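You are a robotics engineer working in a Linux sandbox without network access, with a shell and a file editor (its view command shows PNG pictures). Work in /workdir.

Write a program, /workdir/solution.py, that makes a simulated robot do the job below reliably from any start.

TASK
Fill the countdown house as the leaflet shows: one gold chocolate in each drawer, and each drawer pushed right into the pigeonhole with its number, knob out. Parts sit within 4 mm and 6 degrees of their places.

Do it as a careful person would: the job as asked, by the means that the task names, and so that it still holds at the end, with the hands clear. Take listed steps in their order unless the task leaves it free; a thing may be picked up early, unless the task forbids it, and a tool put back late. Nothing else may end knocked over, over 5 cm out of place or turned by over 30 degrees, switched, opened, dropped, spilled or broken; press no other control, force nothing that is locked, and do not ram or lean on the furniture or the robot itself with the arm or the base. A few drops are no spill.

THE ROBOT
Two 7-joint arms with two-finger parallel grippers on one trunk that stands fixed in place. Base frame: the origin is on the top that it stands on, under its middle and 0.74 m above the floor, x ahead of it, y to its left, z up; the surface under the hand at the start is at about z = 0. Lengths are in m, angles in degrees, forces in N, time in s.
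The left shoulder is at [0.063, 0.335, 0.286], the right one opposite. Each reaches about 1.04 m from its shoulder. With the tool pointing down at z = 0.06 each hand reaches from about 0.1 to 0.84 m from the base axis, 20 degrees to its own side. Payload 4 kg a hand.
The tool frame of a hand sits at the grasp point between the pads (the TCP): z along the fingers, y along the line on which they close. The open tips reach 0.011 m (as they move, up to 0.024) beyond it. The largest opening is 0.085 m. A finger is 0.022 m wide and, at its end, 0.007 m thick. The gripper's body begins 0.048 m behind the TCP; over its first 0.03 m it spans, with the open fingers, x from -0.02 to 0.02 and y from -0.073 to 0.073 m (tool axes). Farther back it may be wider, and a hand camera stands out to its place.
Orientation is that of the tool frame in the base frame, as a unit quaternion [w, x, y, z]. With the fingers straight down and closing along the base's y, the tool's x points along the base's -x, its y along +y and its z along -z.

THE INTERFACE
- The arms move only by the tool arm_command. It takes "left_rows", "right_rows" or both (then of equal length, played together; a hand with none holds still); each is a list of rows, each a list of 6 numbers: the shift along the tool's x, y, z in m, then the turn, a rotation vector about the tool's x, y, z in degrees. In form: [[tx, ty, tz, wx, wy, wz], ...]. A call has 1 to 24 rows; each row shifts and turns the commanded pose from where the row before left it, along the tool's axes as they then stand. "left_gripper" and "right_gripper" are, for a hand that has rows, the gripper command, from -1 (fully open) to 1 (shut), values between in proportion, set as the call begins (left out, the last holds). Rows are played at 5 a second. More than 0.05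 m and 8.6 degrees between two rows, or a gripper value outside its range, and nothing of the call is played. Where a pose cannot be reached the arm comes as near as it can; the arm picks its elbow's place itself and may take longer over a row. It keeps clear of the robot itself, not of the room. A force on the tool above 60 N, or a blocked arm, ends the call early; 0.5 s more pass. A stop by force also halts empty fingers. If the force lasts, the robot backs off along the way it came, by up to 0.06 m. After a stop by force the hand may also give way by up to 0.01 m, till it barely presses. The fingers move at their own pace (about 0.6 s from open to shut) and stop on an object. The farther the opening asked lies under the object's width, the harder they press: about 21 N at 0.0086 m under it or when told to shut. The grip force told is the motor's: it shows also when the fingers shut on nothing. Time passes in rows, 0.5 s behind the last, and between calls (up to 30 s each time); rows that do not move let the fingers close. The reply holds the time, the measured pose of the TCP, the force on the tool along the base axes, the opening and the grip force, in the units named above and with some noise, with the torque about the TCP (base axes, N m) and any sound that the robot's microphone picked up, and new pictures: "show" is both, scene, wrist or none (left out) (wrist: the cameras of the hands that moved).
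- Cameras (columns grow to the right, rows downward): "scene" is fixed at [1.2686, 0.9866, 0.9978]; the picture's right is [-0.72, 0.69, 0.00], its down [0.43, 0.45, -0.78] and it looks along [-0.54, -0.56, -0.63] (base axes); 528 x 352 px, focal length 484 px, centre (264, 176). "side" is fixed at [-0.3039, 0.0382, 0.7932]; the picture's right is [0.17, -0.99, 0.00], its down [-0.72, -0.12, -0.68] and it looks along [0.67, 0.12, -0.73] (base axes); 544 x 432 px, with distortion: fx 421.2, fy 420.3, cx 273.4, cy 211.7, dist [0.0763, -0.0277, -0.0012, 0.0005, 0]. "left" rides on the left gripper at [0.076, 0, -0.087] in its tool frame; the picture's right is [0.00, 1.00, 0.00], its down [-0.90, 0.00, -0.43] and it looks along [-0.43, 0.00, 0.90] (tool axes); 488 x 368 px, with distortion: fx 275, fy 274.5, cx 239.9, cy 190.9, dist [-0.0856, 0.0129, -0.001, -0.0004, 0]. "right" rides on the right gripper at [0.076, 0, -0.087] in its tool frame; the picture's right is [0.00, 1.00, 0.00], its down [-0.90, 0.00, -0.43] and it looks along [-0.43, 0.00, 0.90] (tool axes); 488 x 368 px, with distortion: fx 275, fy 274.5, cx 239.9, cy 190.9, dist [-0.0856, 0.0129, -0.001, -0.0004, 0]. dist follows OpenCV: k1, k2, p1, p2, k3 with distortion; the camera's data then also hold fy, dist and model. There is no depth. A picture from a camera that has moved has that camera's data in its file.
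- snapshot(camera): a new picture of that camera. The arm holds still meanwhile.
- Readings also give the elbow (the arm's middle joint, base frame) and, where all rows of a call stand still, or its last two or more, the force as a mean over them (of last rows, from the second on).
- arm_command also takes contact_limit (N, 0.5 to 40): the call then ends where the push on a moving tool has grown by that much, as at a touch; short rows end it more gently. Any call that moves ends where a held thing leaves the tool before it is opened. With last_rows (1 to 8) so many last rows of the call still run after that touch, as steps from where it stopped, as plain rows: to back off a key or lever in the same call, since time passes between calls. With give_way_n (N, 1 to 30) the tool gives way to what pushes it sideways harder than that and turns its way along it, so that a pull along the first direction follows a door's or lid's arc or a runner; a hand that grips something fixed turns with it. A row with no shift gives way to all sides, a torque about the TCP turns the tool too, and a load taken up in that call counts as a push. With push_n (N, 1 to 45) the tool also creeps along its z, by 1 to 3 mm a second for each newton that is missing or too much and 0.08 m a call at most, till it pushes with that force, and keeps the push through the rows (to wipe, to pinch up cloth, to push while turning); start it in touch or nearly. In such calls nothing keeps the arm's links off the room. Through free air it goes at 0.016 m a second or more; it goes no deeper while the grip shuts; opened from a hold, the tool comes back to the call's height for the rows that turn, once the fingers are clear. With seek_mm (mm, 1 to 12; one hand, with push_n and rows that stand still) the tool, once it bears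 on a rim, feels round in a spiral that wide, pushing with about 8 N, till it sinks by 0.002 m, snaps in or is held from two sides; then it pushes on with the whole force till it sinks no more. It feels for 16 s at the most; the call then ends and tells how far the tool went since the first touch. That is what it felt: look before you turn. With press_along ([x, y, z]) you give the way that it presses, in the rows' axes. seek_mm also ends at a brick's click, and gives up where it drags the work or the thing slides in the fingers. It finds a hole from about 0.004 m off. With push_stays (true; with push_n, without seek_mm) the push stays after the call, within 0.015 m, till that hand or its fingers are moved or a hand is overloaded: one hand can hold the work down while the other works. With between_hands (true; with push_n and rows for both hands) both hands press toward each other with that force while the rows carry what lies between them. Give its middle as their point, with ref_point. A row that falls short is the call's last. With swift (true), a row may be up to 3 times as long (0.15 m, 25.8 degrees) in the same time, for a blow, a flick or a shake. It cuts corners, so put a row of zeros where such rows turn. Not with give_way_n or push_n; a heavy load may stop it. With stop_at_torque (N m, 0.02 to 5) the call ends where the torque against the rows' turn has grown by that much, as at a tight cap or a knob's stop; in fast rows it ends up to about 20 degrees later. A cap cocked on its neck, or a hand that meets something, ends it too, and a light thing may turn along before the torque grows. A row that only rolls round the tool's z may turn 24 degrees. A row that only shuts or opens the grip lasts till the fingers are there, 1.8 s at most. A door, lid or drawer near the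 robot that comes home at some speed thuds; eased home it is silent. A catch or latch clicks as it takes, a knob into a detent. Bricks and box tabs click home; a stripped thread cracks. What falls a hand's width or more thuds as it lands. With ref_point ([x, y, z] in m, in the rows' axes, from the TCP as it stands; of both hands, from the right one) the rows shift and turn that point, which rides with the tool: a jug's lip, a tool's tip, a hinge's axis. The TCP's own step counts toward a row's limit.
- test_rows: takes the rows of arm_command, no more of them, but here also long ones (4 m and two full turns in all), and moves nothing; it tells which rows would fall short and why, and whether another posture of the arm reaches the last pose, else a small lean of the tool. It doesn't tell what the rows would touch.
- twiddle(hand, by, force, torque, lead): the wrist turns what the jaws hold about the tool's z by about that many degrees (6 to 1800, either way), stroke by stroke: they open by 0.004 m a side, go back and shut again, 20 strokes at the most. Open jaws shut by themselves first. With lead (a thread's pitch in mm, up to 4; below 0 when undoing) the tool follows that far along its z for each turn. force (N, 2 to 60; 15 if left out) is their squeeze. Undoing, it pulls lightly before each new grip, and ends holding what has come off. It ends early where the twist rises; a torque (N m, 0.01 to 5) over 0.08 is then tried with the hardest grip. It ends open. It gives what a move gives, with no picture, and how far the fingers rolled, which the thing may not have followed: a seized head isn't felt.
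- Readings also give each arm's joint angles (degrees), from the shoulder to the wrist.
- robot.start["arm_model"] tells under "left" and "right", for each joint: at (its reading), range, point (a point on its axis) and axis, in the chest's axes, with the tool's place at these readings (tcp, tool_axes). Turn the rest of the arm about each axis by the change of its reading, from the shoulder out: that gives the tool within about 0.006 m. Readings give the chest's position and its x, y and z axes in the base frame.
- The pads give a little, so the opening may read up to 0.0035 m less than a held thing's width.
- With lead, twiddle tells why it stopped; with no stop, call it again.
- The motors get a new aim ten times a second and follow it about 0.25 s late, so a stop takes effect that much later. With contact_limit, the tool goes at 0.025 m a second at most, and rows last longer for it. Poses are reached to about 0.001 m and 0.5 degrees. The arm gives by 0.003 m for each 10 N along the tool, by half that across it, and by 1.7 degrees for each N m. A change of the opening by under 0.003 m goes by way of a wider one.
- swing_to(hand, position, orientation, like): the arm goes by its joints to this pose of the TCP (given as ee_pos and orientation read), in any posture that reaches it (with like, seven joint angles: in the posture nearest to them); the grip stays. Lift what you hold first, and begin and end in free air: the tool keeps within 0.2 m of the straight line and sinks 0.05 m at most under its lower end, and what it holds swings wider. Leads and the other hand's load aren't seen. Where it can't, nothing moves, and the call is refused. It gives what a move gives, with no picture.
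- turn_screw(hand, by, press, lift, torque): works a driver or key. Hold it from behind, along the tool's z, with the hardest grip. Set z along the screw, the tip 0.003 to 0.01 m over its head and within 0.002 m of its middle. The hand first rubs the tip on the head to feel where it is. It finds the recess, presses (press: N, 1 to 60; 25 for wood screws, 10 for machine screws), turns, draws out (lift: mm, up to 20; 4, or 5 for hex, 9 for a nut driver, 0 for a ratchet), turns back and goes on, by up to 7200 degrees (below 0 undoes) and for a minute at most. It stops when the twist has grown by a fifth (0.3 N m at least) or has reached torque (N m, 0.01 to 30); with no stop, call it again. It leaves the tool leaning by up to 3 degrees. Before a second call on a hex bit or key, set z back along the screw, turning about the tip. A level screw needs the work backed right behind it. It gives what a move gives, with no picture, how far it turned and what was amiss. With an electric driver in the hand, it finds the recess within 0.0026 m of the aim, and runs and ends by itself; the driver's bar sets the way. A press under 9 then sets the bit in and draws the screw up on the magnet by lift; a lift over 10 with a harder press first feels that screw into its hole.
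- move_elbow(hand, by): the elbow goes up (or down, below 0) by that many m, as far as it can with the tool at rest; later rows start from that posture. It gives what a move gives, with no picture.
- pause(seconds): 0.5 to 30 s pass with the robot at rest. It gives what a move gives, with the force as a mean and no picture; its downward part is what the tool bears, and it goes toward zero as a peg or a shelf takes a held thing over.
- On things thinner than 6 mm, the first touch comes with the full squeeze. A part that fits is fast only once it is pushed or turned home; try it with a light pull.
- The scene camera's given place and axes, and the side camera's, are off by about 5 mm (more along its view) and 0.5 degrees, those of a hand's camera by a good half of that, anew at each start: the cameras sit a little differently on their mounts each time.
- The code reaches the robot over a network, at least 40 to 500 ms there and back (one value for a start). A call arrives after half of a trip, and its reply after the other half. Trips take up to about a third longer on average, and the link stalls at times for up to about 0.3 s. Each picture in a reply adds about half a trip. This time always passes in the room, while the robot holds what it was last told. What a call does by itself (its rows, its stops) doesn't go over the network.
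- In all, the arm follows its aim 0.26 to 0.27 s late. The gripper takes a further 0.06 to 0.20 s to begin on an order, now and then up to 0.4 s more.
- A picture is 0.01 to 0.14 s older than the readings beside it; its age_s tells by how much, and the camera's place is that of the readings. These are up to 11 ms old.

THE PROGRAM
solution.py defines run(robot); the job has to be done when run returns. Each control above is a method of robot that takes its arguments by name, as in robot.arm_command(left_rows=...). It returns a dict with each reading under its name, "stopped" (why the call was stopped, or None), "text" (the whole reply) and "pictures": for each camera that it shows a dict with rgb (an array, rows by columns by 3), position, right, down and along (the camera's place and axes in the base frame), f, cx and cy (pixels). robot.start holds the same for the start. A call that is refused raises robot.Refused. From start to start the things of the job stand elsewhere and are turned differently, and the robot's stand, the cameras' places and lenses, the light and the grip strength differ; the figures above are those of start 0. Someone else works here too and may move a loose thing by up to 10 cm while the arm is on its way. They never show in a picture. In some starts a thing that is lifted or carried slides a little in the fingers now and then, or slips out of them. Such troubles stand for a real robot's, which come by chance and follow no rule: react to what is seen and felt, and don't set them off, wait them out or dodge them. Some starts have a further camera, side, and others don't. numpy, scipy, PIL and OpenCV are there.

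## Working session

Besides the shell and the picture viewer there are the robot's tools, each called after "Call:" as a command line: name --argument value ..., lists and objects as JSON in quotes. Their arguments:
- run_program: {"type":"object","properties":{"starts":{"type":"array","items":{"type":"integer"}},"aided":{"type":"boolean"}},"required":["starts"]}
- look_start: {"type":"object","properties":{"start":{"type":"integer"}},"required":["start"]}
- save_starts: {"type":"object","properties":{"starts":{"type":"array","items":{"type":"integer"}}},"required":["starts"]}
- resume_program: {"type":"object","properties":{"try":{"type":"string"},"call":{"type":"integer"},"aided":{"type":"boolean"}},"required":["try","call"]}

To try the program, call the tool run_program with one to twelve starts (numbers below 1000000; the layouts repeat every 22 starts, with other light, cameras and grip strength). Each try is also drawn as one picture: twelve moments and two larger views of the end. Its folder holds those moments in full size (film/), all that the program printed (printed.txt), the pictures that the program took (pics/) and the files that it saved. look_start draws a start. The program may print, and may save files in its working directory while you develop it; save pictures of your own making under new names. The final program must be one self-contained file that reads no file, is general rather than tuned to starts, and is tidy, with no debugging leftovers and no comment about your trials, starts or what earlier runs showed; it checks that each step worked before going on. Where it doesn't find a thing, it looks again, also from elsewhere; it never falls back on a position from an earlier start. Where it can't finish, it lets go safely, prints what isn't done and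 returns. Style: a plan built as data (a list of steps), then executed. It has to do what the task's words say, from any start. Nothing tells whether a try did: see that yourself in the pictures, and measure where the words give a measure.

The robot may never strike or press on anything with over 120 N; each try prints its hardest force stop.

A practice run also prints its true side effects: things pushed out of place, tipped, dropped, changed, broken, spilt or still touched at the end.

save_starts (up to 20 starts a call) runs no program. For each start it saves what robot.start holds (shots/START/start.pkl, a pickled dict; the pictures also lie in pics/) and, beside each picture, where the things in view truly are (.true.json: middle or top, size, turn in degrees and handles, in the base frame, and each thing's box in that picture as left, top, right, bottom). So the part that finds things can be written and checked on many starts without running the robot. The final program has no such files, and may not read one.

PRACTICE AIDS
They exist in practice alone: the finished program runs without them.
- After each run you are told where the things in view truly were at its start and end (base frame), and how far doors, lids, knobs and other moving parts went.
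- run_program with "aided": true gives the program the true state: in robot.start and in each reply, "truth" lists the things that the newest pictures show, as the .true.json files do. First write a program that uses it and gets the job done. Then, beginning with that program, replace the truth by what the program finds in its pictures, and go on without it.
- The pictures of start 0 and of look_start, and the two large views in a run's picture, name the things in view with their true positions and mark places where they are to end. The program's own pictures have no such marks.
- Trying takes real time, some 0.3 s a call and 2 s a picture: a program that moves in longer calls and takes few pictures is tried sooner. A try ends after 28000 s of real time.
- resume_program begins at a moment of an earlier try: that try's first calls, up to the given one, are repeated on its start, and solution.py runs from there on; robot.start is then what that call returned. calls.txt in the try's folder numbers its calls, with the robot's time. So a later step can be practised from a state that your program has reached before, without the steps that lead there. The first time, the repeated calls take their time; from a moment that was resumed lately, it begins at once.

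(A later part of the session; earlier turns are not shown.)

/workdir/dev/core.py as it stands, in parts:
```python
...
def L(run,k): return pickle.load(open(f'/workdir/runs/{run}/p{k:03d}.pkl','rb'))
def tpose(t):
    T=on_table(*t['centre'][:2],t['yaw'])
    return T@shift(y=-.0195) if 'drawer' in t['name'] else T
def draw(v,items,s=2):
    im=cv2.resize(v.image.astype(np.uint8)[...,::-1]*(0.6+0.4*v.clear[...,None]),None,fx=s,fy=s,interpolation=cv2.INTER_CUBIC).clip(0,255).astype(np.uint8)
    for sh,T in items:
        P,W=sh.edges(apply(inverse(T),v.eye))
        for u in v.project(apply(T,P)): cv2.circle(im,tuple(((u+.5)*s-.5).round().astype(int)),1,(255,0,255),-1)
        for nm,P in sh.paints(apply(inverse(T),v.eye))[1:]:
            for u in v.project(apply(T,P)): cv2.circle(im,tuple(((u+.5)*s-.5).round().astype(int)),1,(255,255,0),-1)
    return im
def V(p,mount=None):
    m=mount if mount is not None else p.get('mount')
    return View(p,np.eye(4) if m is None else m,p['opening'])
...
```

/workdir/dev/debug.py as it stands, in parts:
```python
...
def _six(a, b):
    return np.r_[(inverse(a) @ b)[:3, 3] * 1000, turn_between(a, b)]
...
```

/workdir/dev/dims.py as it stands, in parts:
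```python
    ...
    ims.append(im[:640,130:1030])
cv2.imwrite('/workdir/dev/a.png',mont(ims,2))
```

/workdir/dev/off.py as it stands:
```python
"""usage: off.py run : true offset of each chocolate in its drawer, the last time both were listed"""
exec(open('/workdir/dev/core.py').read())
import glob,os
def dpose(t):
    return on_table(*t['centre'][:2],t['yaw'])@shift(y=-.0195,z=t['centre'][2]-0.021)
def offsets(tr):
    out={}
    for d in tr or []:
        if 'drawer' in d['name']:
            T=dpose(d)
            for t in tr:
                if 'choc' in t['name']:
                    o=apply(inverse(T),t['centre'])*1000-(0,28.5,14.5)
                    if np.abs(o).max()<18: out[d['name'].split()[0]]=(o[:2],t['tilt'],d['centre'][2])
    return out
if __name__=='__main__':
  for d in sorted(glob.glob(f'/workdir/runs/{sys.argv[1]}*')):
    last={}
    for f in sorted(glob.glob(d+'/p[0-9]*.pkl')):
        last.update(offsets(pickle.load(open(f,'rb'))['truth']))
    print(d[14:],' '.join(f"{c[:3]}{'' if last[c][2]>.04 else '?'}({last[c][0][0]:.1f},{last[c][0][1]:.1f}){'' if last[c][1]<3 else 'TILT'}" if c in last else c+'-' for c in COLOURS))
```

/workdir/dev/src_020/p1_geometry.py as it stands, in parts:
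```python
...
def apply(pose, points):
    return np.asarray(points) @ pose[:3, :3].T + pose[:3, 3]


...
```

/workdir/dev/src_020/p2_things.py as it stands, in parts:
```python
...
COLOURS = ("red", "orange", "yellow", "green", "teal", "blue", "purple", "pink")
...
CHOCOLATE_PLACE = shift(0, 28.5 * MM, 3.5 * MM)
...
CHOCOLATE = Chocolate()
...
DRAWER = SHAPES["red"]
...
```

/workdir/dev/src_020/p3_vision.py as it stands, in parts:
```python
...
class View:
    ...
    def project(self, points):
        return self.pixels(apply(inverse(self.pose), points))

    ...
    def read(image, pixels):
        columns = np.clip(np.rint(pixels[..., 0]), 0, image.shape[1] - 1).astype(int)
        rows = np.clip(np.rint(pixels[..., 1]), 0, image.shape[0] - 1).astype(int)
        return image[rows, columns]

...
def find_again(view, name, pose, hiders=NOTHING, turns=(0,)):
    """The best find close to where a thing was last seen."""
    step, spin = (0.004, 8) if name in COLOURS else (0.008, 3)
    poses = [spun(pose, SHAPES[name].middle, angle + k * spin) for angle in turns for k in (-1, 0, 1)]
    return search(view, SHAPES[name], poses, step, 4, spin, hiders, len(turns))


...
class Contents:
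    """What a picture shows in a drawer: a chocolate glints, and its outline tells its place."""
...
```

```bash
cd /workdir; cat > dev/cv.py <<'E'
"""usage: cv.py cols run:k:colour ... : crops of a drawer with the found contents (magenta) and the truth (cyan)"""
exec(open('/workdir/dev/off.py').read().split("if __name__")[0])
ims=[]
for a in sys.argv[2:]:
    r,k,c=a.split(':');n,s=r.split('_');p=L(f'{n}_start{s}',int(k));v=V(p)
    T=p['world']['poses'].get(c)
    if T is None: T=[tpose(t) for t in p['truth'] if t['name'].startswith(c+' ')][0]
    f=find_again(v,c,T);T=f.pose;ct=Contents(v,T)
    o=offsets(p['truth']).get(c)
    print(a,'support %.2f'%f.support,'est',(ct.pose-CHOCOLATE_PLACE)[:2,3]*1000,'true',o and o[0],'glint %.2f outline %.2f share %.2f doubt %.2f'%(ct.glint,ct.outline,ct.share,ct.doubt*1000),ct.full)
    S=4;im=draw(v,[(DRAWER,T),(CHOCOLATE,T@ct.pose)],S)
    u=(v.project(apply(T,(0,.028,.02)))*S).astype(int);h=220
    im=cv2.copyMakeBorder(im,h,h,h,h,cv2.BORDER_CONSTANT);im=im[u[1]:u[1]+2*h,u[0]:u[0]+2*h].copy()
    im=(255*(im/255)**.7).astype(np.uint8)
    cv2.putText(im,a,(8,24),0,0.7,(0,255,255),2);ims.append(im)
n=int(sys.argv[1]);ims+=[ims[0]*0]*(-len(ims)%n)
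cv2.imwrite('/workdir/dev/a.png',np.vstack([np.hstack(ims[i:i+n]) for i in range(0,len(ims),n)]))
E
grep -n "view" runs/021_start32/log.txt | awk -F: '$1>325 && $1<460' | tr '\n' ' '; python dev/cv.py 4 021_32:{44,45,46,47,48,50,52,54,56,58,59,60}:yellow
```

```text
335:  view 45 right 340:  view 46 right 354:  view 47 right 359:  view 48 right 373:  view 49 right 378:  view 50 right 392:  view 51 right 397:  view 52 right 411:  view 53 right 416:  view 54 right 426:  view 55 right 431:  view 56 right 445:  view 57 right 450:  view 58 right 456:  view 59 right 021_32:44:yellow support 0.97 est [-3.17  6.67] true None glint 0.14 outline 0.12 share 1.00 doubt 0.69 False
021_32:45:yellow support 1.00 est [-0.  3.] true None glint 1.29 outline 0.55 share 1.00 doubt 0.68 True
021_32:46:yellow support 1.00 est [0. 3.] true None glint 1.32 outline 0.58 share 1.00 doubt 0.69 True
021_32:47:yellow support 0.99 est [ 3. -0.] true None glint 1.33 outline 0.58 share 1.00 doubt 0.69 True
021_32:48:yellow support 1.00 est [3. 0.] true None glint 1.37 outline 0.57 share 1.00 doubt 0.67 True
021_32:50:yellow support 1.00 est [3.67 1.67] true None glint 1.42 outline 0.57 share 1.00 doubt 0.68 True
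021_32:52:yellow support 0.95 est [3.5 0.5] true None glint 1.25 outline 0.56 share 1.00 doubt 0.68 True
021_32:54:yellow support 0.99 est [3.33 1.67] true None glint 1.33 outline 0.58 share 1.00 doubt 0.69 True
021_32:56:yellow support 1.00 est [3.5 2. ] true None glint 1.34 outline 0.56 share 1.00 doubt 0.68 True
021_32:58:yellow support 1.00 est [2.5 0.5] true None glint 1.35 outline 0.57 share 1.00 doubt 0.68 True
021_32:59:yellow support 1.00 est [2.67 0.33] true None glint 1.11 outline 0.42 share 1.00 doubt 2.09 True
021_32:60:yellow support 0.42 est [-8.17 10.67] true None glint 0.97 outline 0.37 share 1.00 doubt 1.43 True
```

View /workdir/dev/a.png

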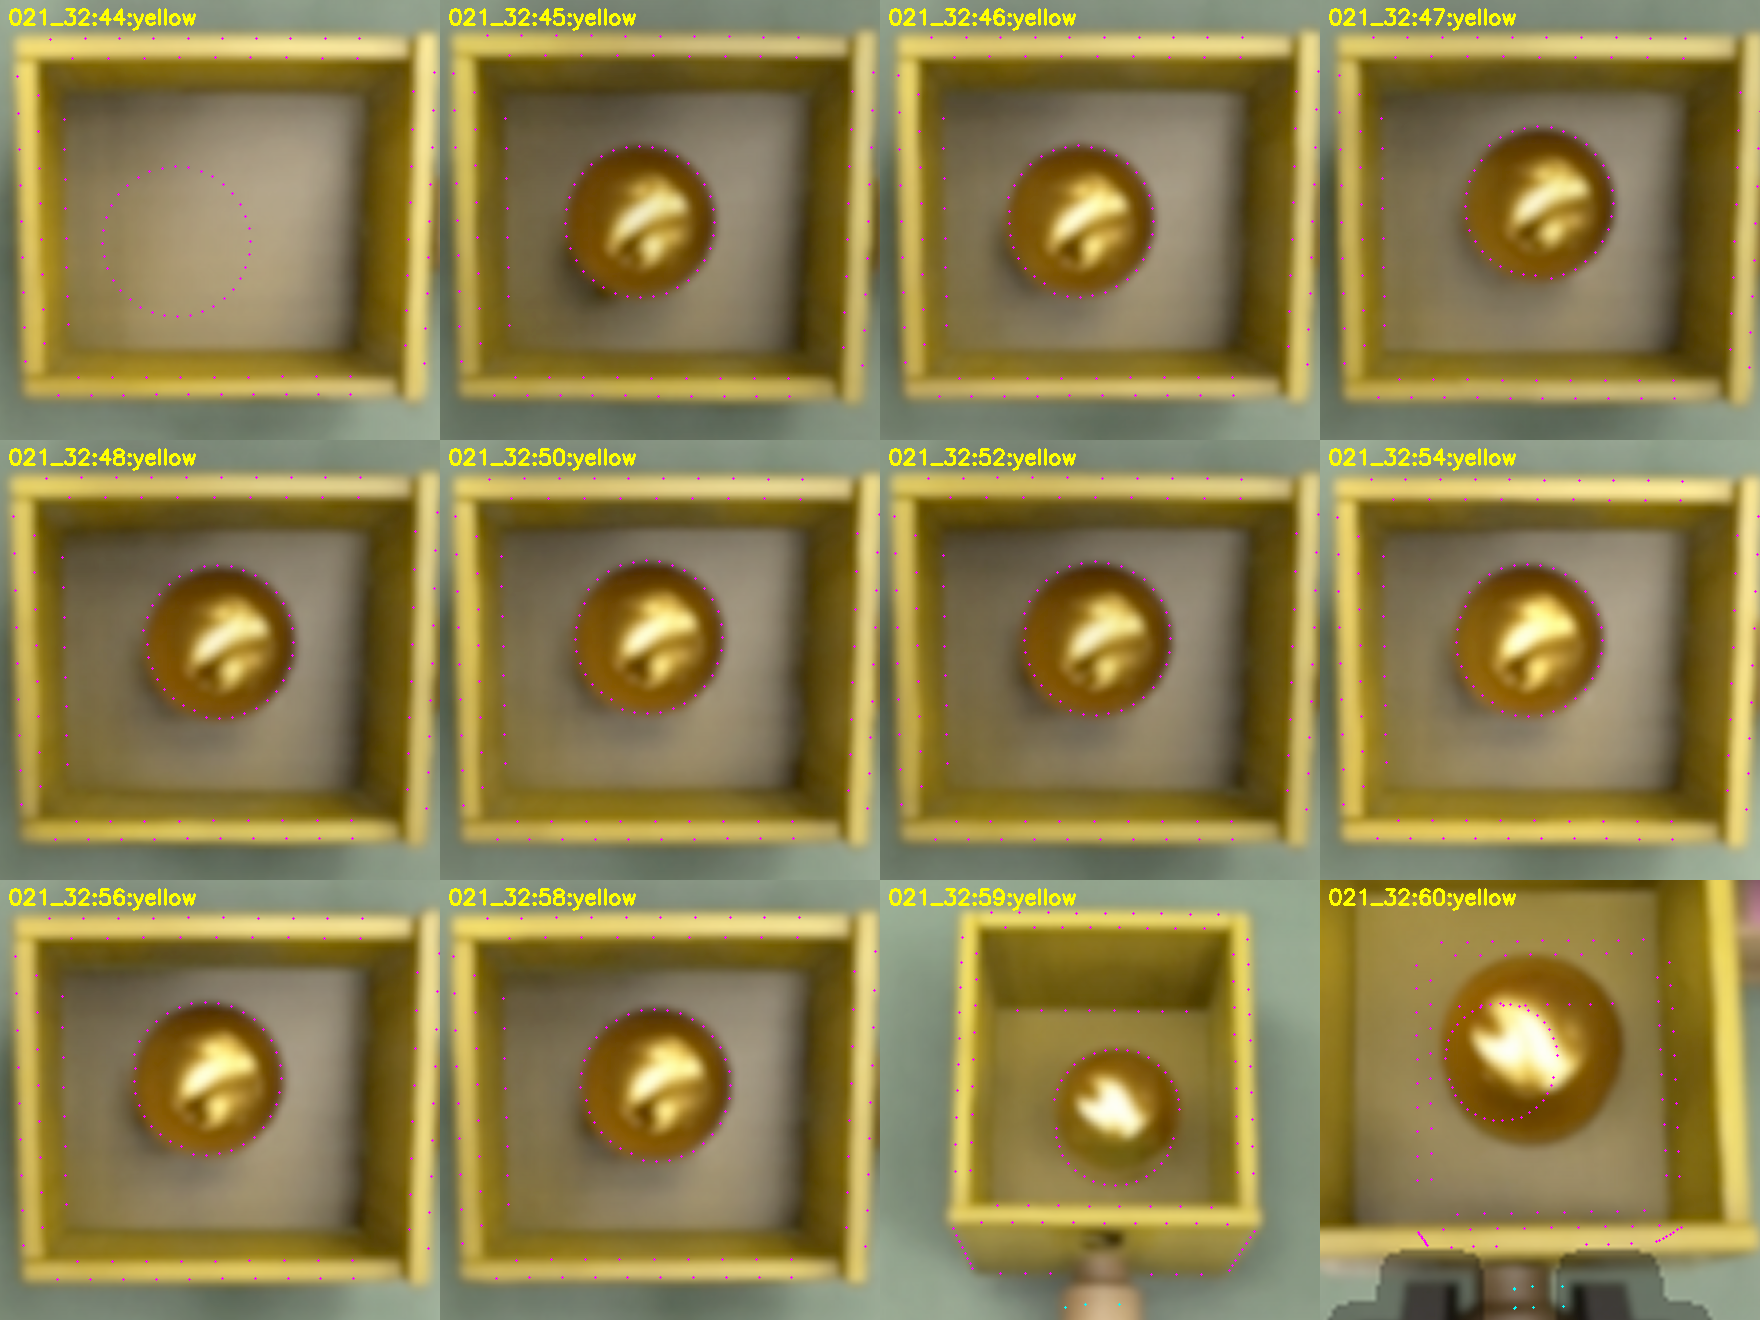

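```bash
cd /workdir; sed -n '337,375p;412,428p' runs/021_start32/log.txt | cut -c1-210; grep -h "pinch\|centred\|filled" runs/021_start{27,35,44,60}/log.txt | grep -B1 -A1 pinch
```

```text
STEP have the chocolate in the middle of the yellow drawer
    579.1s cpu 47 right 3 [192.   26.8  85.6] [ 52.  31.  -9. 116. -16.  36. 110.]  open 17.6 0N [0.0, 0.2, 1.0]  
          err [ 0.5 -0.  -0.2 -0.  -0.1  0.3] 
  view 46 right
    581.1s cpu 47 right 4 [142.   47.6  83.5] [ 60.  31.  -9. 117. -17.  33. 104.]  open 17.6 0N [0.3, 0.0, -0.7]  
          err [-0.7 -0.5  1.6  0.  -0.1  0.2] 
    582.4s cpu 47 right 3 [141.8  47.4  68.2] [ 59.  33. -10. 118. -17.  31. 104.]  open 17.6 0N [-0.2, 1.0, -0.1]  
          err [-0.2 -0.8  0.   0.2  0.  -0.3] 
    586.1s cpu 47 right 15 [143.2  50.2  43.1] [ 59.  37. -10. 118. -18.  26. 105.]  open 18.0 1N [0.7, 0.7, 1.3]  
          err [-0.2  2.4 -0.9 -0.1 -0.   0.1] 2
pinch -0.1647981958297698 17.200000000000003 [ 0.  3. -0.]
    587.4s cpu 47 right 3 [143.3  50.1  42.8] [ 59.  37. -10. 118. -18.  26. 105.]  open 18.4 1N [1.0, 0.5, 2.8]  
          err [-0.2 -0.1  0.3  0.   0.   0. ] 
    589.5s cpu 47 right 4 [145.1  53.2  42.7] [ 59.  37. -11. 118. -17.  26. 105.]  open 17.6 1N [1.0, -0.5, 3.6]  
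          err [-0.4  0.1 -0.  -0.2  0.  -0. ] 
    592.0s cpu 47 right 9 [191.2  26.   84.2] [ 51.  31. -11. 116. -14.  36. 109.]  open 16.7 0N [0.4, 0.2, -0.1]  
          err [ 0.6 -1.1  1.2  0.2  0.  -0.1] 
  view 47 right
centred [ 3. -0. -0.]
STEP have the chocolate in the middle of the yellow drawer
    593.8s cpu 47 right 3 [191.4  31.4  83.3] [ 51.  32. -10. 115. -14.  36. 109.]  open 19.8 0N [0.7, 0.0, -1.0]  
          err [-0.2  0.3  0.2  0.1  0.   0.1] 
  view 48 right
    595.8s cpu 47 right 4 [141.7  52.2  84.2] [ 59.  31. -10. 117. -16.  33. 103.]  open 19.8 0N [0.9, 0.1, 0.3]  
          err [-1.   0.2 -0.9 -0.2  0.1  0.1] 
    597.1s cpu 47 right 3 [140.8  52.9  66.1] [ 59.  34. -11. 117. -16.  31. 103.]  open 19.8 0N [0.1, -0.1, 0.6]  
          err [-0.2  0.5  0.4  0.2  0.1  0.2] 
    600.7s cpu 47 right 15 [140.8  52.3  42.6] [ 59.  37. -11. 118. -16.  27. 104.]  open 19.8 0N [0.3, -0.2, -0.1] stopped in row 14 (right hand): the force on the tool changed by as much as was asked; the 
          err [ 0.2 -0.  -2.  -0.  -0.1 -0.1] 2
pinch 1.0129793380316 20.0 [ 3.  0. -0.]
    602.0s cpu 47 right 3 [140.3  53.   41.4] [ 59.  37. -11. 118. -16.  26. 104.]  open 20.6 1N [1.3, -0.8, 1.8]  
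          err [ 0.4  0.5  1.3  0.1 -0.1  0. ] 
    603.5s cpu 47 right 4 [143.1  51.5  40.7] [ 58.  37. -12. 118. -16.  26. 104.]  open 20.6 2N [0.0, 0.6, 3.3]  
          err [ 0.1 -0.3  0.7 -0.2  0.2 -0. ] 
    606.0s cpu 47 right 9 [192.4  31.2  82.7] [ 50.  32. -12. 116. -13.  36. 108.]  open 19.7 0N [0.0, -0.4, 0.3]  
          err [-1.3  0.5  0.6  0.  -0.1 -0.3] 
  view 49 right
centred [ 3.5  1.5 -0. ]
STEP have the chocolate in the middle of the yellow drawer
centred [ 3.5  2.  -0. ]
STEP have the chocolate in the middle of the yellow drawer
    636.8s cpu 49 right 3 [189.1  27.5  84.4] [ 49.  31. -14. 117. -12.  35. 106.]  open 19.9 0N [0.4, -0.4, -0.4]  
          err [ 0.5  0.4 -0.2 -0.1 -0.1 -0.2] 
  view 54 right
    639.0s cpu 49 right 4 [138.1  50.2  83.1] [ 58.  31. -13. 117. -14.  32. 100.]  open 19.9 0N [0.0, 0.4, 0.8]  
          err [1.  0.5 1.3 0.1 0.2 0. ] 
    640.3s cpu 49 right 3 [140.1  48.8  67. ] [ 57.  33. -13. 118. -14.  30. 100.]  open 19.9 0N [0.7, 0.6, 0.6]  
          err [-1.1  0.1 -0.2  0.1  0.2  0. ] 
    642.5s cpu 49 right 15 [139.8  48.1  56.8] [ 57.  35. -13. 118. -14.  28. 101.]  open 19.9 0N [-0.2, -0.2, 1.0] stopped in row 8 (right hand): the force on the tool changed by as much as was asked; the  
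          err [  2.7  -0.7 -15.5   0.1   0.2   0. ] 2
pinch 14.680178981084314 19.19999999999995 [ 3.3  1.7 -0. ]
    645.0s cpu 49 right 9 [188.9  28.   83.3] [ 49.  31. -14. 117. -12.  34. 105.]  open 19.9 0N [1.0, -1.1, -0.3]  
          err [ 0.6  0.7  1.  -0.  -0.3 -0. ] 
  view 55 right
centred [ 3.7  1.7 -0. ]
STEP have the chocolate in the middle of the yellow drawer
filled [ 3.  1. -0.]
pinch -0.18702066196841366 20.0 [ 3.  1. -0.]
centred [ 3. -1. -0.]
pinch 0.6129793380315884 20.0 [ 3. -1. -0.]
centred [ 3.  -0.5 -0. ]
pinch 0.112979338031588 20.0 [ 3.  -0.5 -0. ]
centred [ 2.5 -1.  -0. ]
--
filled [ 3.  -0.5  0. ]
pinch -0.2052782663135716 20.0 [ 3.  -0.5  0. ]
centred [ 0. -1.  0.]
--
filled [ 3.  -0.5  0. ]
pinch -0.705278266313572 20.0 [ 3. -1.  0.]
centred [0.5 0.5 0. ]
--
filled [-2.  7. -0.]
pinch 0.6891035671138037 12.399999999999887 [-2.  7. -0.]
centred [ 0.   3.5 -0. ]
pinch 0.08989544905052549 16.400000000000002 [ 0.   3.5 -0. ]
centred [ 0.  2. -0.]
--
filled [ 3.  -0.5  0. ]
pinch -0.3052782663135675 20.0 [3. 0. 0.]
centred [1. 1. 0.]
--
filled [ 3.5 -0.  -0. ]
pinch -0.30527826631355365 20.0 [ 3.5 -0.  -0. ]
centred [ 1.  -0.5 -0. ]
```

```bash
cd /workdir; cat > dev/t27.py <<'E'
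exec(open('/workdir/dev/off.py').read().split("if __name__")[0])
np.set_printoptions(precision=1)
for d in sorted(glob.glob(f'/workdir/runs/{sys.argv[1]}*')):
    tab={};fin={};est={}
    for f in sorted(glob.glob(d+'/p[0-9]*.pkl')):
        p=pickle.load(open(f,'rb'))
        for c,(o,t,z) in offsets(p['truth']).items():
            (tab if z<.025 else fin).setdefault(c,[]).append(o)
        for c,v in p['world']['filled'].items(): est[c]=(v['pose']-CHOCOLATE_PLACE)[:2,3]*1000
    print(d[14:])
    for c in COLOURS:
        if c in fin: print('   ',c[:3],'est',est.get(c),'on table',tab[c][-1] if c in tab else None,'held',np.mean(fin[c][:2],0),'end',fin[c][-1])
E
python dev/t27.py 021
```

```text
021_start19
    red est [0. 0.] on table [ 0.8 -1.2] held [0.3 0.2] end [ 0.3 -0.9]
    ora est [2. 0.] on table [ 2.9 -0.3] held [ 2.6 -0.7] end [ 2.9 -0.3]
    yel est [0.5 0.5] on table [0.2 0.4] held [0.4 0.6] end [0.3 1.3]
    gre est [ 1. -0.] on table [ 0.7 -0.1] held [0.9 0.4] end [ 0.7 -0.1]
    tea est [ 0. -1.] on table [ 0.9 -1.2] held [-0.7 -0.4] end [-0.7 -0.4]
    blu est [1.  0.5] on table [1.4 0.8] held [0.9 0.3] end [1.2 0.8]
    pin est [-0.5 -0. ] on table [-0.2  0.4] held [-0.1  0.4] end [-0.2  0.4]
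021_start27
    red est [ 1. -1.] on table [ 1.3 -0.5] held [ 1.7 -1. ] end [ 1.3 -0.5]
    ora est [ 1. -0.] on table [0.7 0.4] held [1.  0.4] end [ 1.3 -0.5]
    yel est [ 0. -0.] on table [ 0.2 -0.1] held [3.4 0.7] end [4.  0.9]
    tea est [1. 0.] on table [ 1.3 -0.1] held [-0.8  0.2] end [-1.4  0.4]
    blu est [ 1.  -0.5] on table [-0.1 -0.1] held [ 0.2 -0.5] end [-0.1 -0.1]
    pur est [ 1. -0.] on table [0.8 0.4] held [0.9 0.8] end [0.8 0.4]
    pin est [ 2.5 -1. ] on table [ 2.9 -1. ] held [ 2.3 -0.1] end [ 2.6 -0.9]
021_start32
    red est [ 0.5 -0. ] on table [ 1.1 -1. ] held [ 0.6 -0.5] end [ 0.6 -0.1]
    ora est [0. 0.] on table [ 0.2 -0.1] held [0.7 0.6] end [ 0.6 -0.1]
    gre est [ 1. -0.] on table [ 1.2 -0.1] held [-0.1  0.2] end [ 0.6 -0.1]
    tea est [1.  0.5] on table [ 1.9 -0.2] held [1.5 0.3] end [1.5 0.3]
    blu est [1.5 0.5] on table [1.5 0.3] held [1.3 0.8] end [1.5 0.3]
    pur est [2.  0.5] on table [2.4 0.7] held [2.4 0.7] end [2.4 0.7]
    pin est [-1.5 -0. ] on table [-0.5 -0.4] held [-1.8  0.1] end [-0.8  0.5]
021_start35
    red est [ 1. -1.] on table [ 0.9 -0.1] held [ 0.8 -0.5] end [ 1.2 -1. ]
    ora est [ 0. -1.] on table [ 0.2 -1.4] held [ 0.  -0.9] end [ 0.9 -0.1]
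    yel est [0.  0.5] on table [0.5 0.4] held [-0.6  0.5] end [-0.8  1.4]
    gre est [0.5 0.5] on table [0.5 0.8] held [0.4 0.8] end [0.5 0.8]
    tea est [1. 0.] on table [ 1.2 -1. ] held [1.6 0.3] end [ 0.9 -0.1]
    blu est [0.7 1.3] on table [0.3 0.8] held [1.3 1.7] end [1.4 1.2]
    pin est [-1. -1.] on table [-1.  -0.8] held [-0.7 -0.6] end [-1.  -0.8]
021_start44
    red est [ 0. -0.] on table [-1. -0.] held [-0.7 -0. ] end [-1.  1.]
    ora est [0. 2.] on table [0.6 2. ] held [0.5 2. ] end [1. 2.]
    yel est [-1.5  0. ] on table [-1.5  0.8] held [-2.2  0.5] end [-2. -0.]
    gre est [ 1.5 -1. ] on table [ 1.1 -1. ] held [ 1.9 -1.5] end [ 1. -1.]
    tea est [0. 0.] on table [ 0.2 -0. ] held [-0.2 -0. ] end [ 0. -1.]
    pur est [-2.5 -0. ] on table [-2.  0.] held [-1.2 -0. ] end [-2. -0.]
    pin est [ 0.3 -0.3] on table [0. 0.] held [ 0.3 -0.5] end [ 0. -1.]
021_start60
    red est [ 1.  -0.5] on table [ 1.1 -0.1] held [ 0.2 -0.5] end [0.1 0.1]
    ora est [0. 0.] on table [0.1 0.1] held [-0.1  0.1] end [0.1 0.1]
    yel est [1. 1.] on table [1.5 1.3] held [1.2 0.9] end [1.2 0.9]
    gre est [ 1.5 -0. ] on table [ 1.3 -0.1] held [ 0.7 -0. ] end [ 1.1 -0.1]
    tea est [-2. -0.] on table [-1.9  0.3] held [-2.1  0.2] end [-1.9  0.3]
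    blu est [-1. -0.] on table [0.1 0.1] held [0.8 0.5] end [ 0.9 -0. ]
    pin est [-2. -1.] on table [-1.9 -0.7] held [-1.9 -1.2] end [-1.1 -1.8]
```

```bash
cd /workdir; cat > dev/t28.py <<'E'
exec(open('/workdir/dev/off.py').read().split("if __name__")[0])
np.set_printoptions(precision=1)
run,c,a,b=sys.argv[1:5]
for k in range(int(a),int(b)):
    p=L(run,k);o=offsets(p['truth']).get(c);d=[t for t in p['truth'] if t['name'].startswith(c+' ')]
    print(k,o and (o[0],o[1]),d and (d[0]['centre'],d[0]['yaw'],d[0]['tilt']))
E
python dev/t28.py 021_start27 yellow 40 49; python dev/t28.py 021_start27 teal 65 74; awk '/STEP slide the yellow/,/STEP push the yellow/' runs/021_start27/log.txt | cut -c1-200
```

```text
40 None ([0.362, -0.031, 0.021], 118.0, 0)
41 None ([0.362, -0.031, 0.021], 118.0, 0)
42 (array([ 0.2, -0.1]), 0) ([0.362, -0.031, 0.021], 118.0, 0)
43 (array([ 0.2, -0.1]), 0) ([0.362, -0.031, 0.021], 118.0, 0)
44 (array([2.9, 0.5]), 1) ([0.24, -0.031, 0.11], 152.0, 1)
45 (array([4. , 0.9]), 0) ([0.241, -0.033, 0.11], 153.0, 0)
46 (array([4. , 0.9]), 0) ([0.217, -0.079, 0.107], 153.0, 0)
47 (array([4. , 0.9]), 0) ([0.217, -0.079, 0.107], 153.0, 0)
48 (array([ 4.4, -0. ]), 0) ([0.21, -0.091, 0.107], 153.0, 0)
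65 None ([0.425, -0.017, 0.021], -172.0, 0)
66 None ([0.425, -0.017, 0.021], -172.0, 0)
67 (array([ 1.3, -0.1]), 0) ([0.425, -0.017, 0.021], -172.0, 0)
68 (array([ 1.3, -0.1]), 0) ([0.425, -0.017, 0.021], -172.0, 0)
69 (array([-1.1, -0.5]), 4) ([0.343, -0.083, 0.06], 152.0, 4)
70 (array([-0.5,  0.8]), 0) ([0.344, -0.086, 0.058], 153.0, 0)
71 (array([-0.5,  0.8]), 1) ([0.343, -0.084, 0.06], 153.0, 1)
72 (array([-1.4,  0.4]), 0) ([0.343, -0.086, 0.059], 153.0, 0)
73 (array([-1.4,  0.4]), 0) ([0.313, -0.143, 0.057], 153.0, 0)
STEP slide the yellow drawer into its pigeonhole
    510.4s cpu 44 right 10 [325.2  11.5 340.4] [  53.   17.    2.   80.   -0.   83. -114.]  open 22.5 0N [0.2, 0.2, 0.6]  
          err [ 0.4  1.3 -0.4 -0.1  0.1  0.2] 
    527.1s cpu 44 left 10 [433.8   9.8  92.3] [ 17.  57.  -9.  72. -24.  80. 138.]  open 34.3 0N [-0.1, 0.0, 0.0]  
          err [ 0.3  2.6 -0.2  0.2 -0.1  0. ] 
  view 43 left
    531.4s cpu 44 left 5 [401.6  -9.4  29.7] [ 19.  61. -11.  78. -24.  69. 140.]  open 34.3 0N [-0.3, 0.1, -0.6]  
          err [-1.   0.3  0.3  0.2 -0.1  0. ] 4
    532.9s cpu 44 left 2 [402.   -9.9  29.9] [ 19.  61. -11.  77. -24.  70. 140.]  open 15.0 32N [-0.2, -0.2, -0.2]  
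    536.0s cpu 44 left 12 [261.7   8.1 119. ] [  6.  34. -26. 128. -54.  33. 139.]  open 15.0 32N [-0.3, 0.1, -0.8]  
          err [ 0.3 -1.4  0.4 -0.3 -0.6  0.5] 
  view 44 left
held [-0.   0.1  0.6  0.1  0.1 -0.5] 1.0 0.9509803921568627 0.9736842
house [-1.9 -1.4  0.6  0.3  0.1  0.1] 0.9692307692307692 0.4088050314465409 1.0
lined [  0.4 -66.    3.7  -0.8   0.2  -1.1]
    537.5s cpu 44 left 3 [261.7   6.7 118.4] [  5.  35. -27. 128. -56.  32. 140.]  open 15.0 32N [-0.5, 0.2, -0.3]  
          err [-0.3 -0.7 -0.2  0.1  0.2 -0.2] 
  view 45 left
held [-0.1  0.2  0.5 -0.2 -0.  -0.1] 1.0 0.9509803921568627 0.9736842
house [-0.1  0.3  0.4  0.1  0.1 -0. ] 0.9453125 0.4025157232704403 1.0
lined [ -0.9 -64.2   3.8   0.3  -0.1   0.1]
    539.9s cpu 45 left 7 [253.   -5.4 119.4] [  7.  35. -29. 128. -58.  30. 139.]  open 15.0 31N [-0.1, -0.3, -0.2]  
          err [ 1.1  1.4 -0.6  0.   0.3 -0.1] 3
    541.8s cpu 45 left 6 [245.  -23.8 117.7] [  9.  36. -30. 128. -60.  28. 139.]  open 15.0 32N [0.2, -0.4, 0.0]  
          err [ 0.6  0.1 -0.1  0.   0.3 -0.1] 3
    543.4s cpu 45 left 5 [239.5 -35.1 115.9] [ 11.  36. -32. 128. -62.  26. 138.]  open 15.0 32N [-0.4, 0.0, -0.1]  
          err [ 0.5 -0.2  0.9  0.2 -0.1  0.1] 3
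    545.1s cpu 45 left 5 [237.5 -38.8 115.3] [ 11.  36. -32. 128. -62.  25. 138.]  open 15.0 32N [0.7, 0.2, 0.6]  
          err [-1.3 -0.1  0.2  0.2 -0.1  0.1] 3
depth [ -0.2 -12.9   0.5  -0.1   0.2   0.1]
    546.3s cpu 45 left 2 [237.5 -38.7 115.3] [ 11.  36. -32. 128. -62.  25. 138.]  open 22.6 0N [-0.7, -0.2, 0.1]  
    548.2s cpu 45 left 6 [255.1  -3.5 161.6] [  7.  27. -27. 126. -52.  38. 130.]  open 22.6 0N [0.5, 0.2, 0.1]  
          err [0.7 0.  1.2 0.1 0.1 0. ] 
  view 46 left
house [-0.1 -0.3  0.1 -0.1  0.1  0. ] 0.9346938775510204 0.7728706624605678 1.0
gauge yellow 13
STEP push the yellow drawer right in
```

```bash
cd /workdir; cat > dev/t29.py <<'E'
exec(open('/workdir/dev/off.py').read().split("if __name__")[0])
np.set_printoptions(precision=1)
run,c,a,b=sys.argv[1:5];T0=None
for k in range(int(a),int(b)):
    p=L(run,k);w=p['world']
    if c in w['poses']:
        T=w['poses'][c];T0=T if T0 is None else T0
        print(k,_six(T0,T)[[0,1,5]],c in w['filled'] and (w['filled'][c]['pose']-CHOCOLATE_PLACE)[:2,3]*1000)
E
python dev/t29.py 021_start32 yellow 44 60; python dev/t29.py 021_start27 pink 103 114; python dev/t29.py 021_start35 orange 30 37; python dev/t29.py 021_start44 orange 30 39
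```

```text
44 [0. 0. 0.] False
45 [ 0.1 -0.4  0.3] False
46 [-0.4  2.2  0.2] [-0.  3.]
47 [-0.5  2.2  0.1] [0. 3.]
48 [-0.3  1.8  0.4] [ 3. -0.]
49 [-0.3  1.8  0.6] [3. 0.]
50 [-0.8  2.6  0.2] [3.5 1.5]
51 [-0.7  2.1  0.1] [3.7 1.7]
52 [-1.3  3.1 -0.7] [3.5 0.5]
53 [-1.4  3.1 -0.5] [3.5 0.5]
54 [-1.4  3.2 -0.7] [3.5 2. ]
55 [-1.4  3.3 -0.6] [3.3 1.7]
56 [-1.4  3.2 -0.7] [3.7 1.7]
57 [-1.5  3.3 -0.7] [3.5 2. ]
58 [-2.6  5.5 -1.8] [3.  0.5]
59 [-2.6  5.6 -1.8] [2.5 0.5]
103 [0. 0. 0.] False
104 [ 3.  -2.3  0.4] False
105 [ 2.5 -2.1 -0.1] False
106 [ 2.1 -2.1  0.3] [3. 1.]
107 [ 2.4 -1.7  0.4] [3. 1.]
108 [ 1.9 -1.8  0.2] [ 3. -1.]
109 [ 2.  -1.9  0.4] [ 3. -1.]
110 [ 2.5 -3.3  1.6] [ 3.  -0.5]
111 [ 2.5 -3.5  1.6] [ 3.  -0.5]
112 [ 2.4 -5.   1.9] [ 2.5 -1. ]
30 [0. 0. 0.] False
31 [-1.2 -0.2  0. ] False
32 [-1.2 -0.2  0. ] False
33 [-0.8  0.1  0.3] False
34 [-2.5  2.3 -0.8] [ 3.  -0.5]
35 [-2.2  2.2 -0.6] [ 3.  -0.5]
36 [-2.5  1.7 -0.6] [ 0. -1.]
30 [0. 0. 0.] False
31 [-1.2 -1.3  0.4] False
32 [-1.2 -1.3  0.4] False
33 [-0.1 -0.7  0. ] False
34 [1.7 0.6 3.1] [-2.  7.]
35 [1.7 1.  3.3] [-2.  7.]
36 [1.1 1.  3.4] [0.  3.5]
37 [1.2 1.1 3.5] [0.  3.5]
38 [2.  0.6 3.3] [0. 2.]
```

```bash
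cd /workdir; sed -n '786,806p' runs/021_start27/log.txt | cut -c1-220; echo; sed -n '556,592p' runs/021_start35/log.txt | cut -c1-220; cat dev/sh2.py; python dev/sh2.py 3 1.2 021_27:100 021_27:101 021_27:102 021_35:73 021_35:74 021_35:75 021_35:76 021_35:77 021_35:78
```

```text
    1092.8s cpu 69 right 6 [126.  211.2 104.6] [ 81.  43.  -3.  82.   3.  55. -22.]  open 57.7 0N [0.5, 0.4, -0.5]  
          err [0.9 0.8 0.2 0.  0.  0. ] 
  view 100 right
STEP have the pink drawer at hand
STEP put a chocolate into the pink drawer
    1096.2s cpu 70 right 9 [126.6 210.8 341.3] [ 81.  33.  -4.  54.   2.  92. -22.]  open 57.7 0N [0.2, -0.1, 0.6]  
          err [ 0.4  1.  -1.3 -0.1  0.1 -0. ] 
    1105.5s cpu 70 right 9 [314.3 164.7  95.1] [ 53.  46.  -5.  79. -12.  57. 104.]  open 40.0 0N [-0.5, -0.5, -0.6]  
          err [-1.5  0.4 -1.   0.2 -0.5 -0.1] 
  view 101 right
    1109.3s cpu 70 right 4 [297.8 171.7  34.5] [ 53.  52.  -6.  82. -12.  49. 104.]  open 40.0 0N [0.1, -0.3, 0.2]  
          err [ 0.2  0.3 -0.1 -0.1  0.2 -0.1] 4
    1110.8s cpu 70 right 2 [297.8 171.7  34.5] [ 53.  52.  -6.  82. -12.  49. 104.]  open 19.9 0N [-0.2, 0.3, 0.3]  
    1112.0s cpu 70 right 2 [297.8 171.7  34.5] [ 53.  52.  -6.  82. -12.  49. 104.]  open 40.1 0N [0.1, 0.8, 0.1]  
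SETBACK the grip on chocolate 5 failed
    1114.9s cpu 70 right 11 [363.9 134.3 340.3] [57. 35.  0. 51. -0. 94. 96.]  open 40.1 0N [-0.5, -0.5, 0.0]  
          err [-0.  -0.1 -0.3  0.2  0.2  0.3] 
  view 102 right
STEP have the pink drawer at hand
STEP put a chocolate into the pink drawer
    1119.3s cpu 71 right 9 [252.7 179.1  94.9] [ 57.  44.  -6.  84. -12.  53.  99.]  open 40.1 0N [0.4, 0.1, 0.7]  

    798.8s cpu 200 right 2 [364.4 -99.1  39.2] [ 37.  35.  -0. 118.   1.  26. 121.]  open 57.9 0N [-0.2, -0.8, 0.3]  
    800.7s cpu 200 right 6 [ 363.8 -100.   101.6] [ 36.  27.  -2. 116.   1.  37. 120.]  open 57.9 0N [0.8, 0.8, 0.3]  
          err [ 0.1 -1.  -0.4  0.   0.   0. ] 
  view 73 right
STEP have the teal drawer at hand
STEP put a chocolate into the teal drawer
    807.0s cpu 203 right 9 [ 326.3 -123.8  335.3] [ 35.   4.  -3.  97.   0.  79. 121.]  open 57.9 0N [-0.2, 0.6, 0.1]  
          err [ 5.2 -1.3  4.7 -0.  -0.1 -0. ] 
    814.2s cpu 203 right 9 [ 445.5 -803.    94.1] [-51.  52.   1.  65.  -1.  63. 120.]  open 40.3 0N [-0.9, 0.2, 0.1]  
          err [ 0.3  1.3  2.9 -0.1  0.1 -0. ] 
  view 74 right
    818.1s cpu 204 right 4 [ 443.5 -803.1   42.2] [-51.  55.   1.  68.  -0.  57. 120.]  open 40.3 0N [0.1, 0.3, 0.7] stopped in row 3 (right hand): the force on the tool changed by as much as was asked; the  
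          err [-0.5 -0.5 -7.2  0.3 -0.4 -0. ] 4
SETBACK stopped in row 3 (right hand): the force on the tool changed by as much as was asked
    821.0s cpu 204 right 11 [ 407.5 -758.5  340.3] [-52.  34.  -1.  52.   0.  93. 120.]  open 40.3 0N [0.9, -0.4, -0.1]  
          err [-0.5 -3.5 -0.3 -0.   0.  -0. ] 
  view 75 right
STEP have the teal drawer at hand
STEP put a chocolate into the teal drawer
    828.3s cpu 208 right 9 [ 444.4 -801.6   95.1] [-51.  51.   0.  66.  -0.  63. 120.]  open 40.3 0N [0.2, 0.2, 0.0]  
          err [ 1.2 -0.2  1.9  0.   0.  -0. ] 
  view 76 right
    832.3s cpu 208 right 4 [ 444.2 -801.9   42.5] [-50.  55.   2.  68.  -1.  57. 121.]  open 40.3 0N [0.6, -0.6, 1.1] stopped in row 3 (right hand): the force on the tool changed by as much as was asked; the  
          err [ 0.9 -0.3 -7.5  0.   0.  -0.1] 4
SETBACK stopped in row 3 (right hand): the force on the tool changed by as much as was asked
    835.0s cpu 208 right 10 [ 411.6 -760.8  338.5] [-51.  35.   0.  52.  -0.  93. 120.]  open 40.3 0N [-0.2, -0.1, -0.7]  
          err [0.  1.8 1.5 0.  0.  0.1] 
  view 77 right
STEP have the teal drawer at hand
STEP put a chocolate into the teal drawer
    851.8s cpu 212 right 9 [ 441.6 -802.9   96.7] [-49.  52.   5.  65.  -4.  64. -58.]  open 40.3 0N [0.5, 0.0, 0.2]  
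          err [ 1.   2.4  0.3 -0.5  0.1  0.2] 
  view 78 right
SETBACK chocolate 10 is no longer where it was
    855.0s cpu 213 right 10 [ 407.4 -761.3  342.9] [-49.  35.   5.  52.  -3.  94. -58.]  open 40.3 0N [-0.2, -0.6, -0.6]  
          err [ 1.2  1.5 -2.9  0.2 -0.3 -0. ] 
  view 79 right
# sh2.py cols scale run:k ... : raw pictures, with the true things printed
exec(open('/workdir/dev/core.py').read())
ims=[]
for a in sys.argv[3:]:
    run,k=a.split(':');run=run.replace('_','_start');p=L(run,int(k));im=np.asarray(p['rgb'])[...,::-1].copy();cv2.putText(im,a,(6,18),0,0.55,(0,255,255),1);ims.append(im)
cv2.imwrite('/workdir/dev/a.png',mont(ims,int(sys.argv[1]),float(sys.argv[2])))
```

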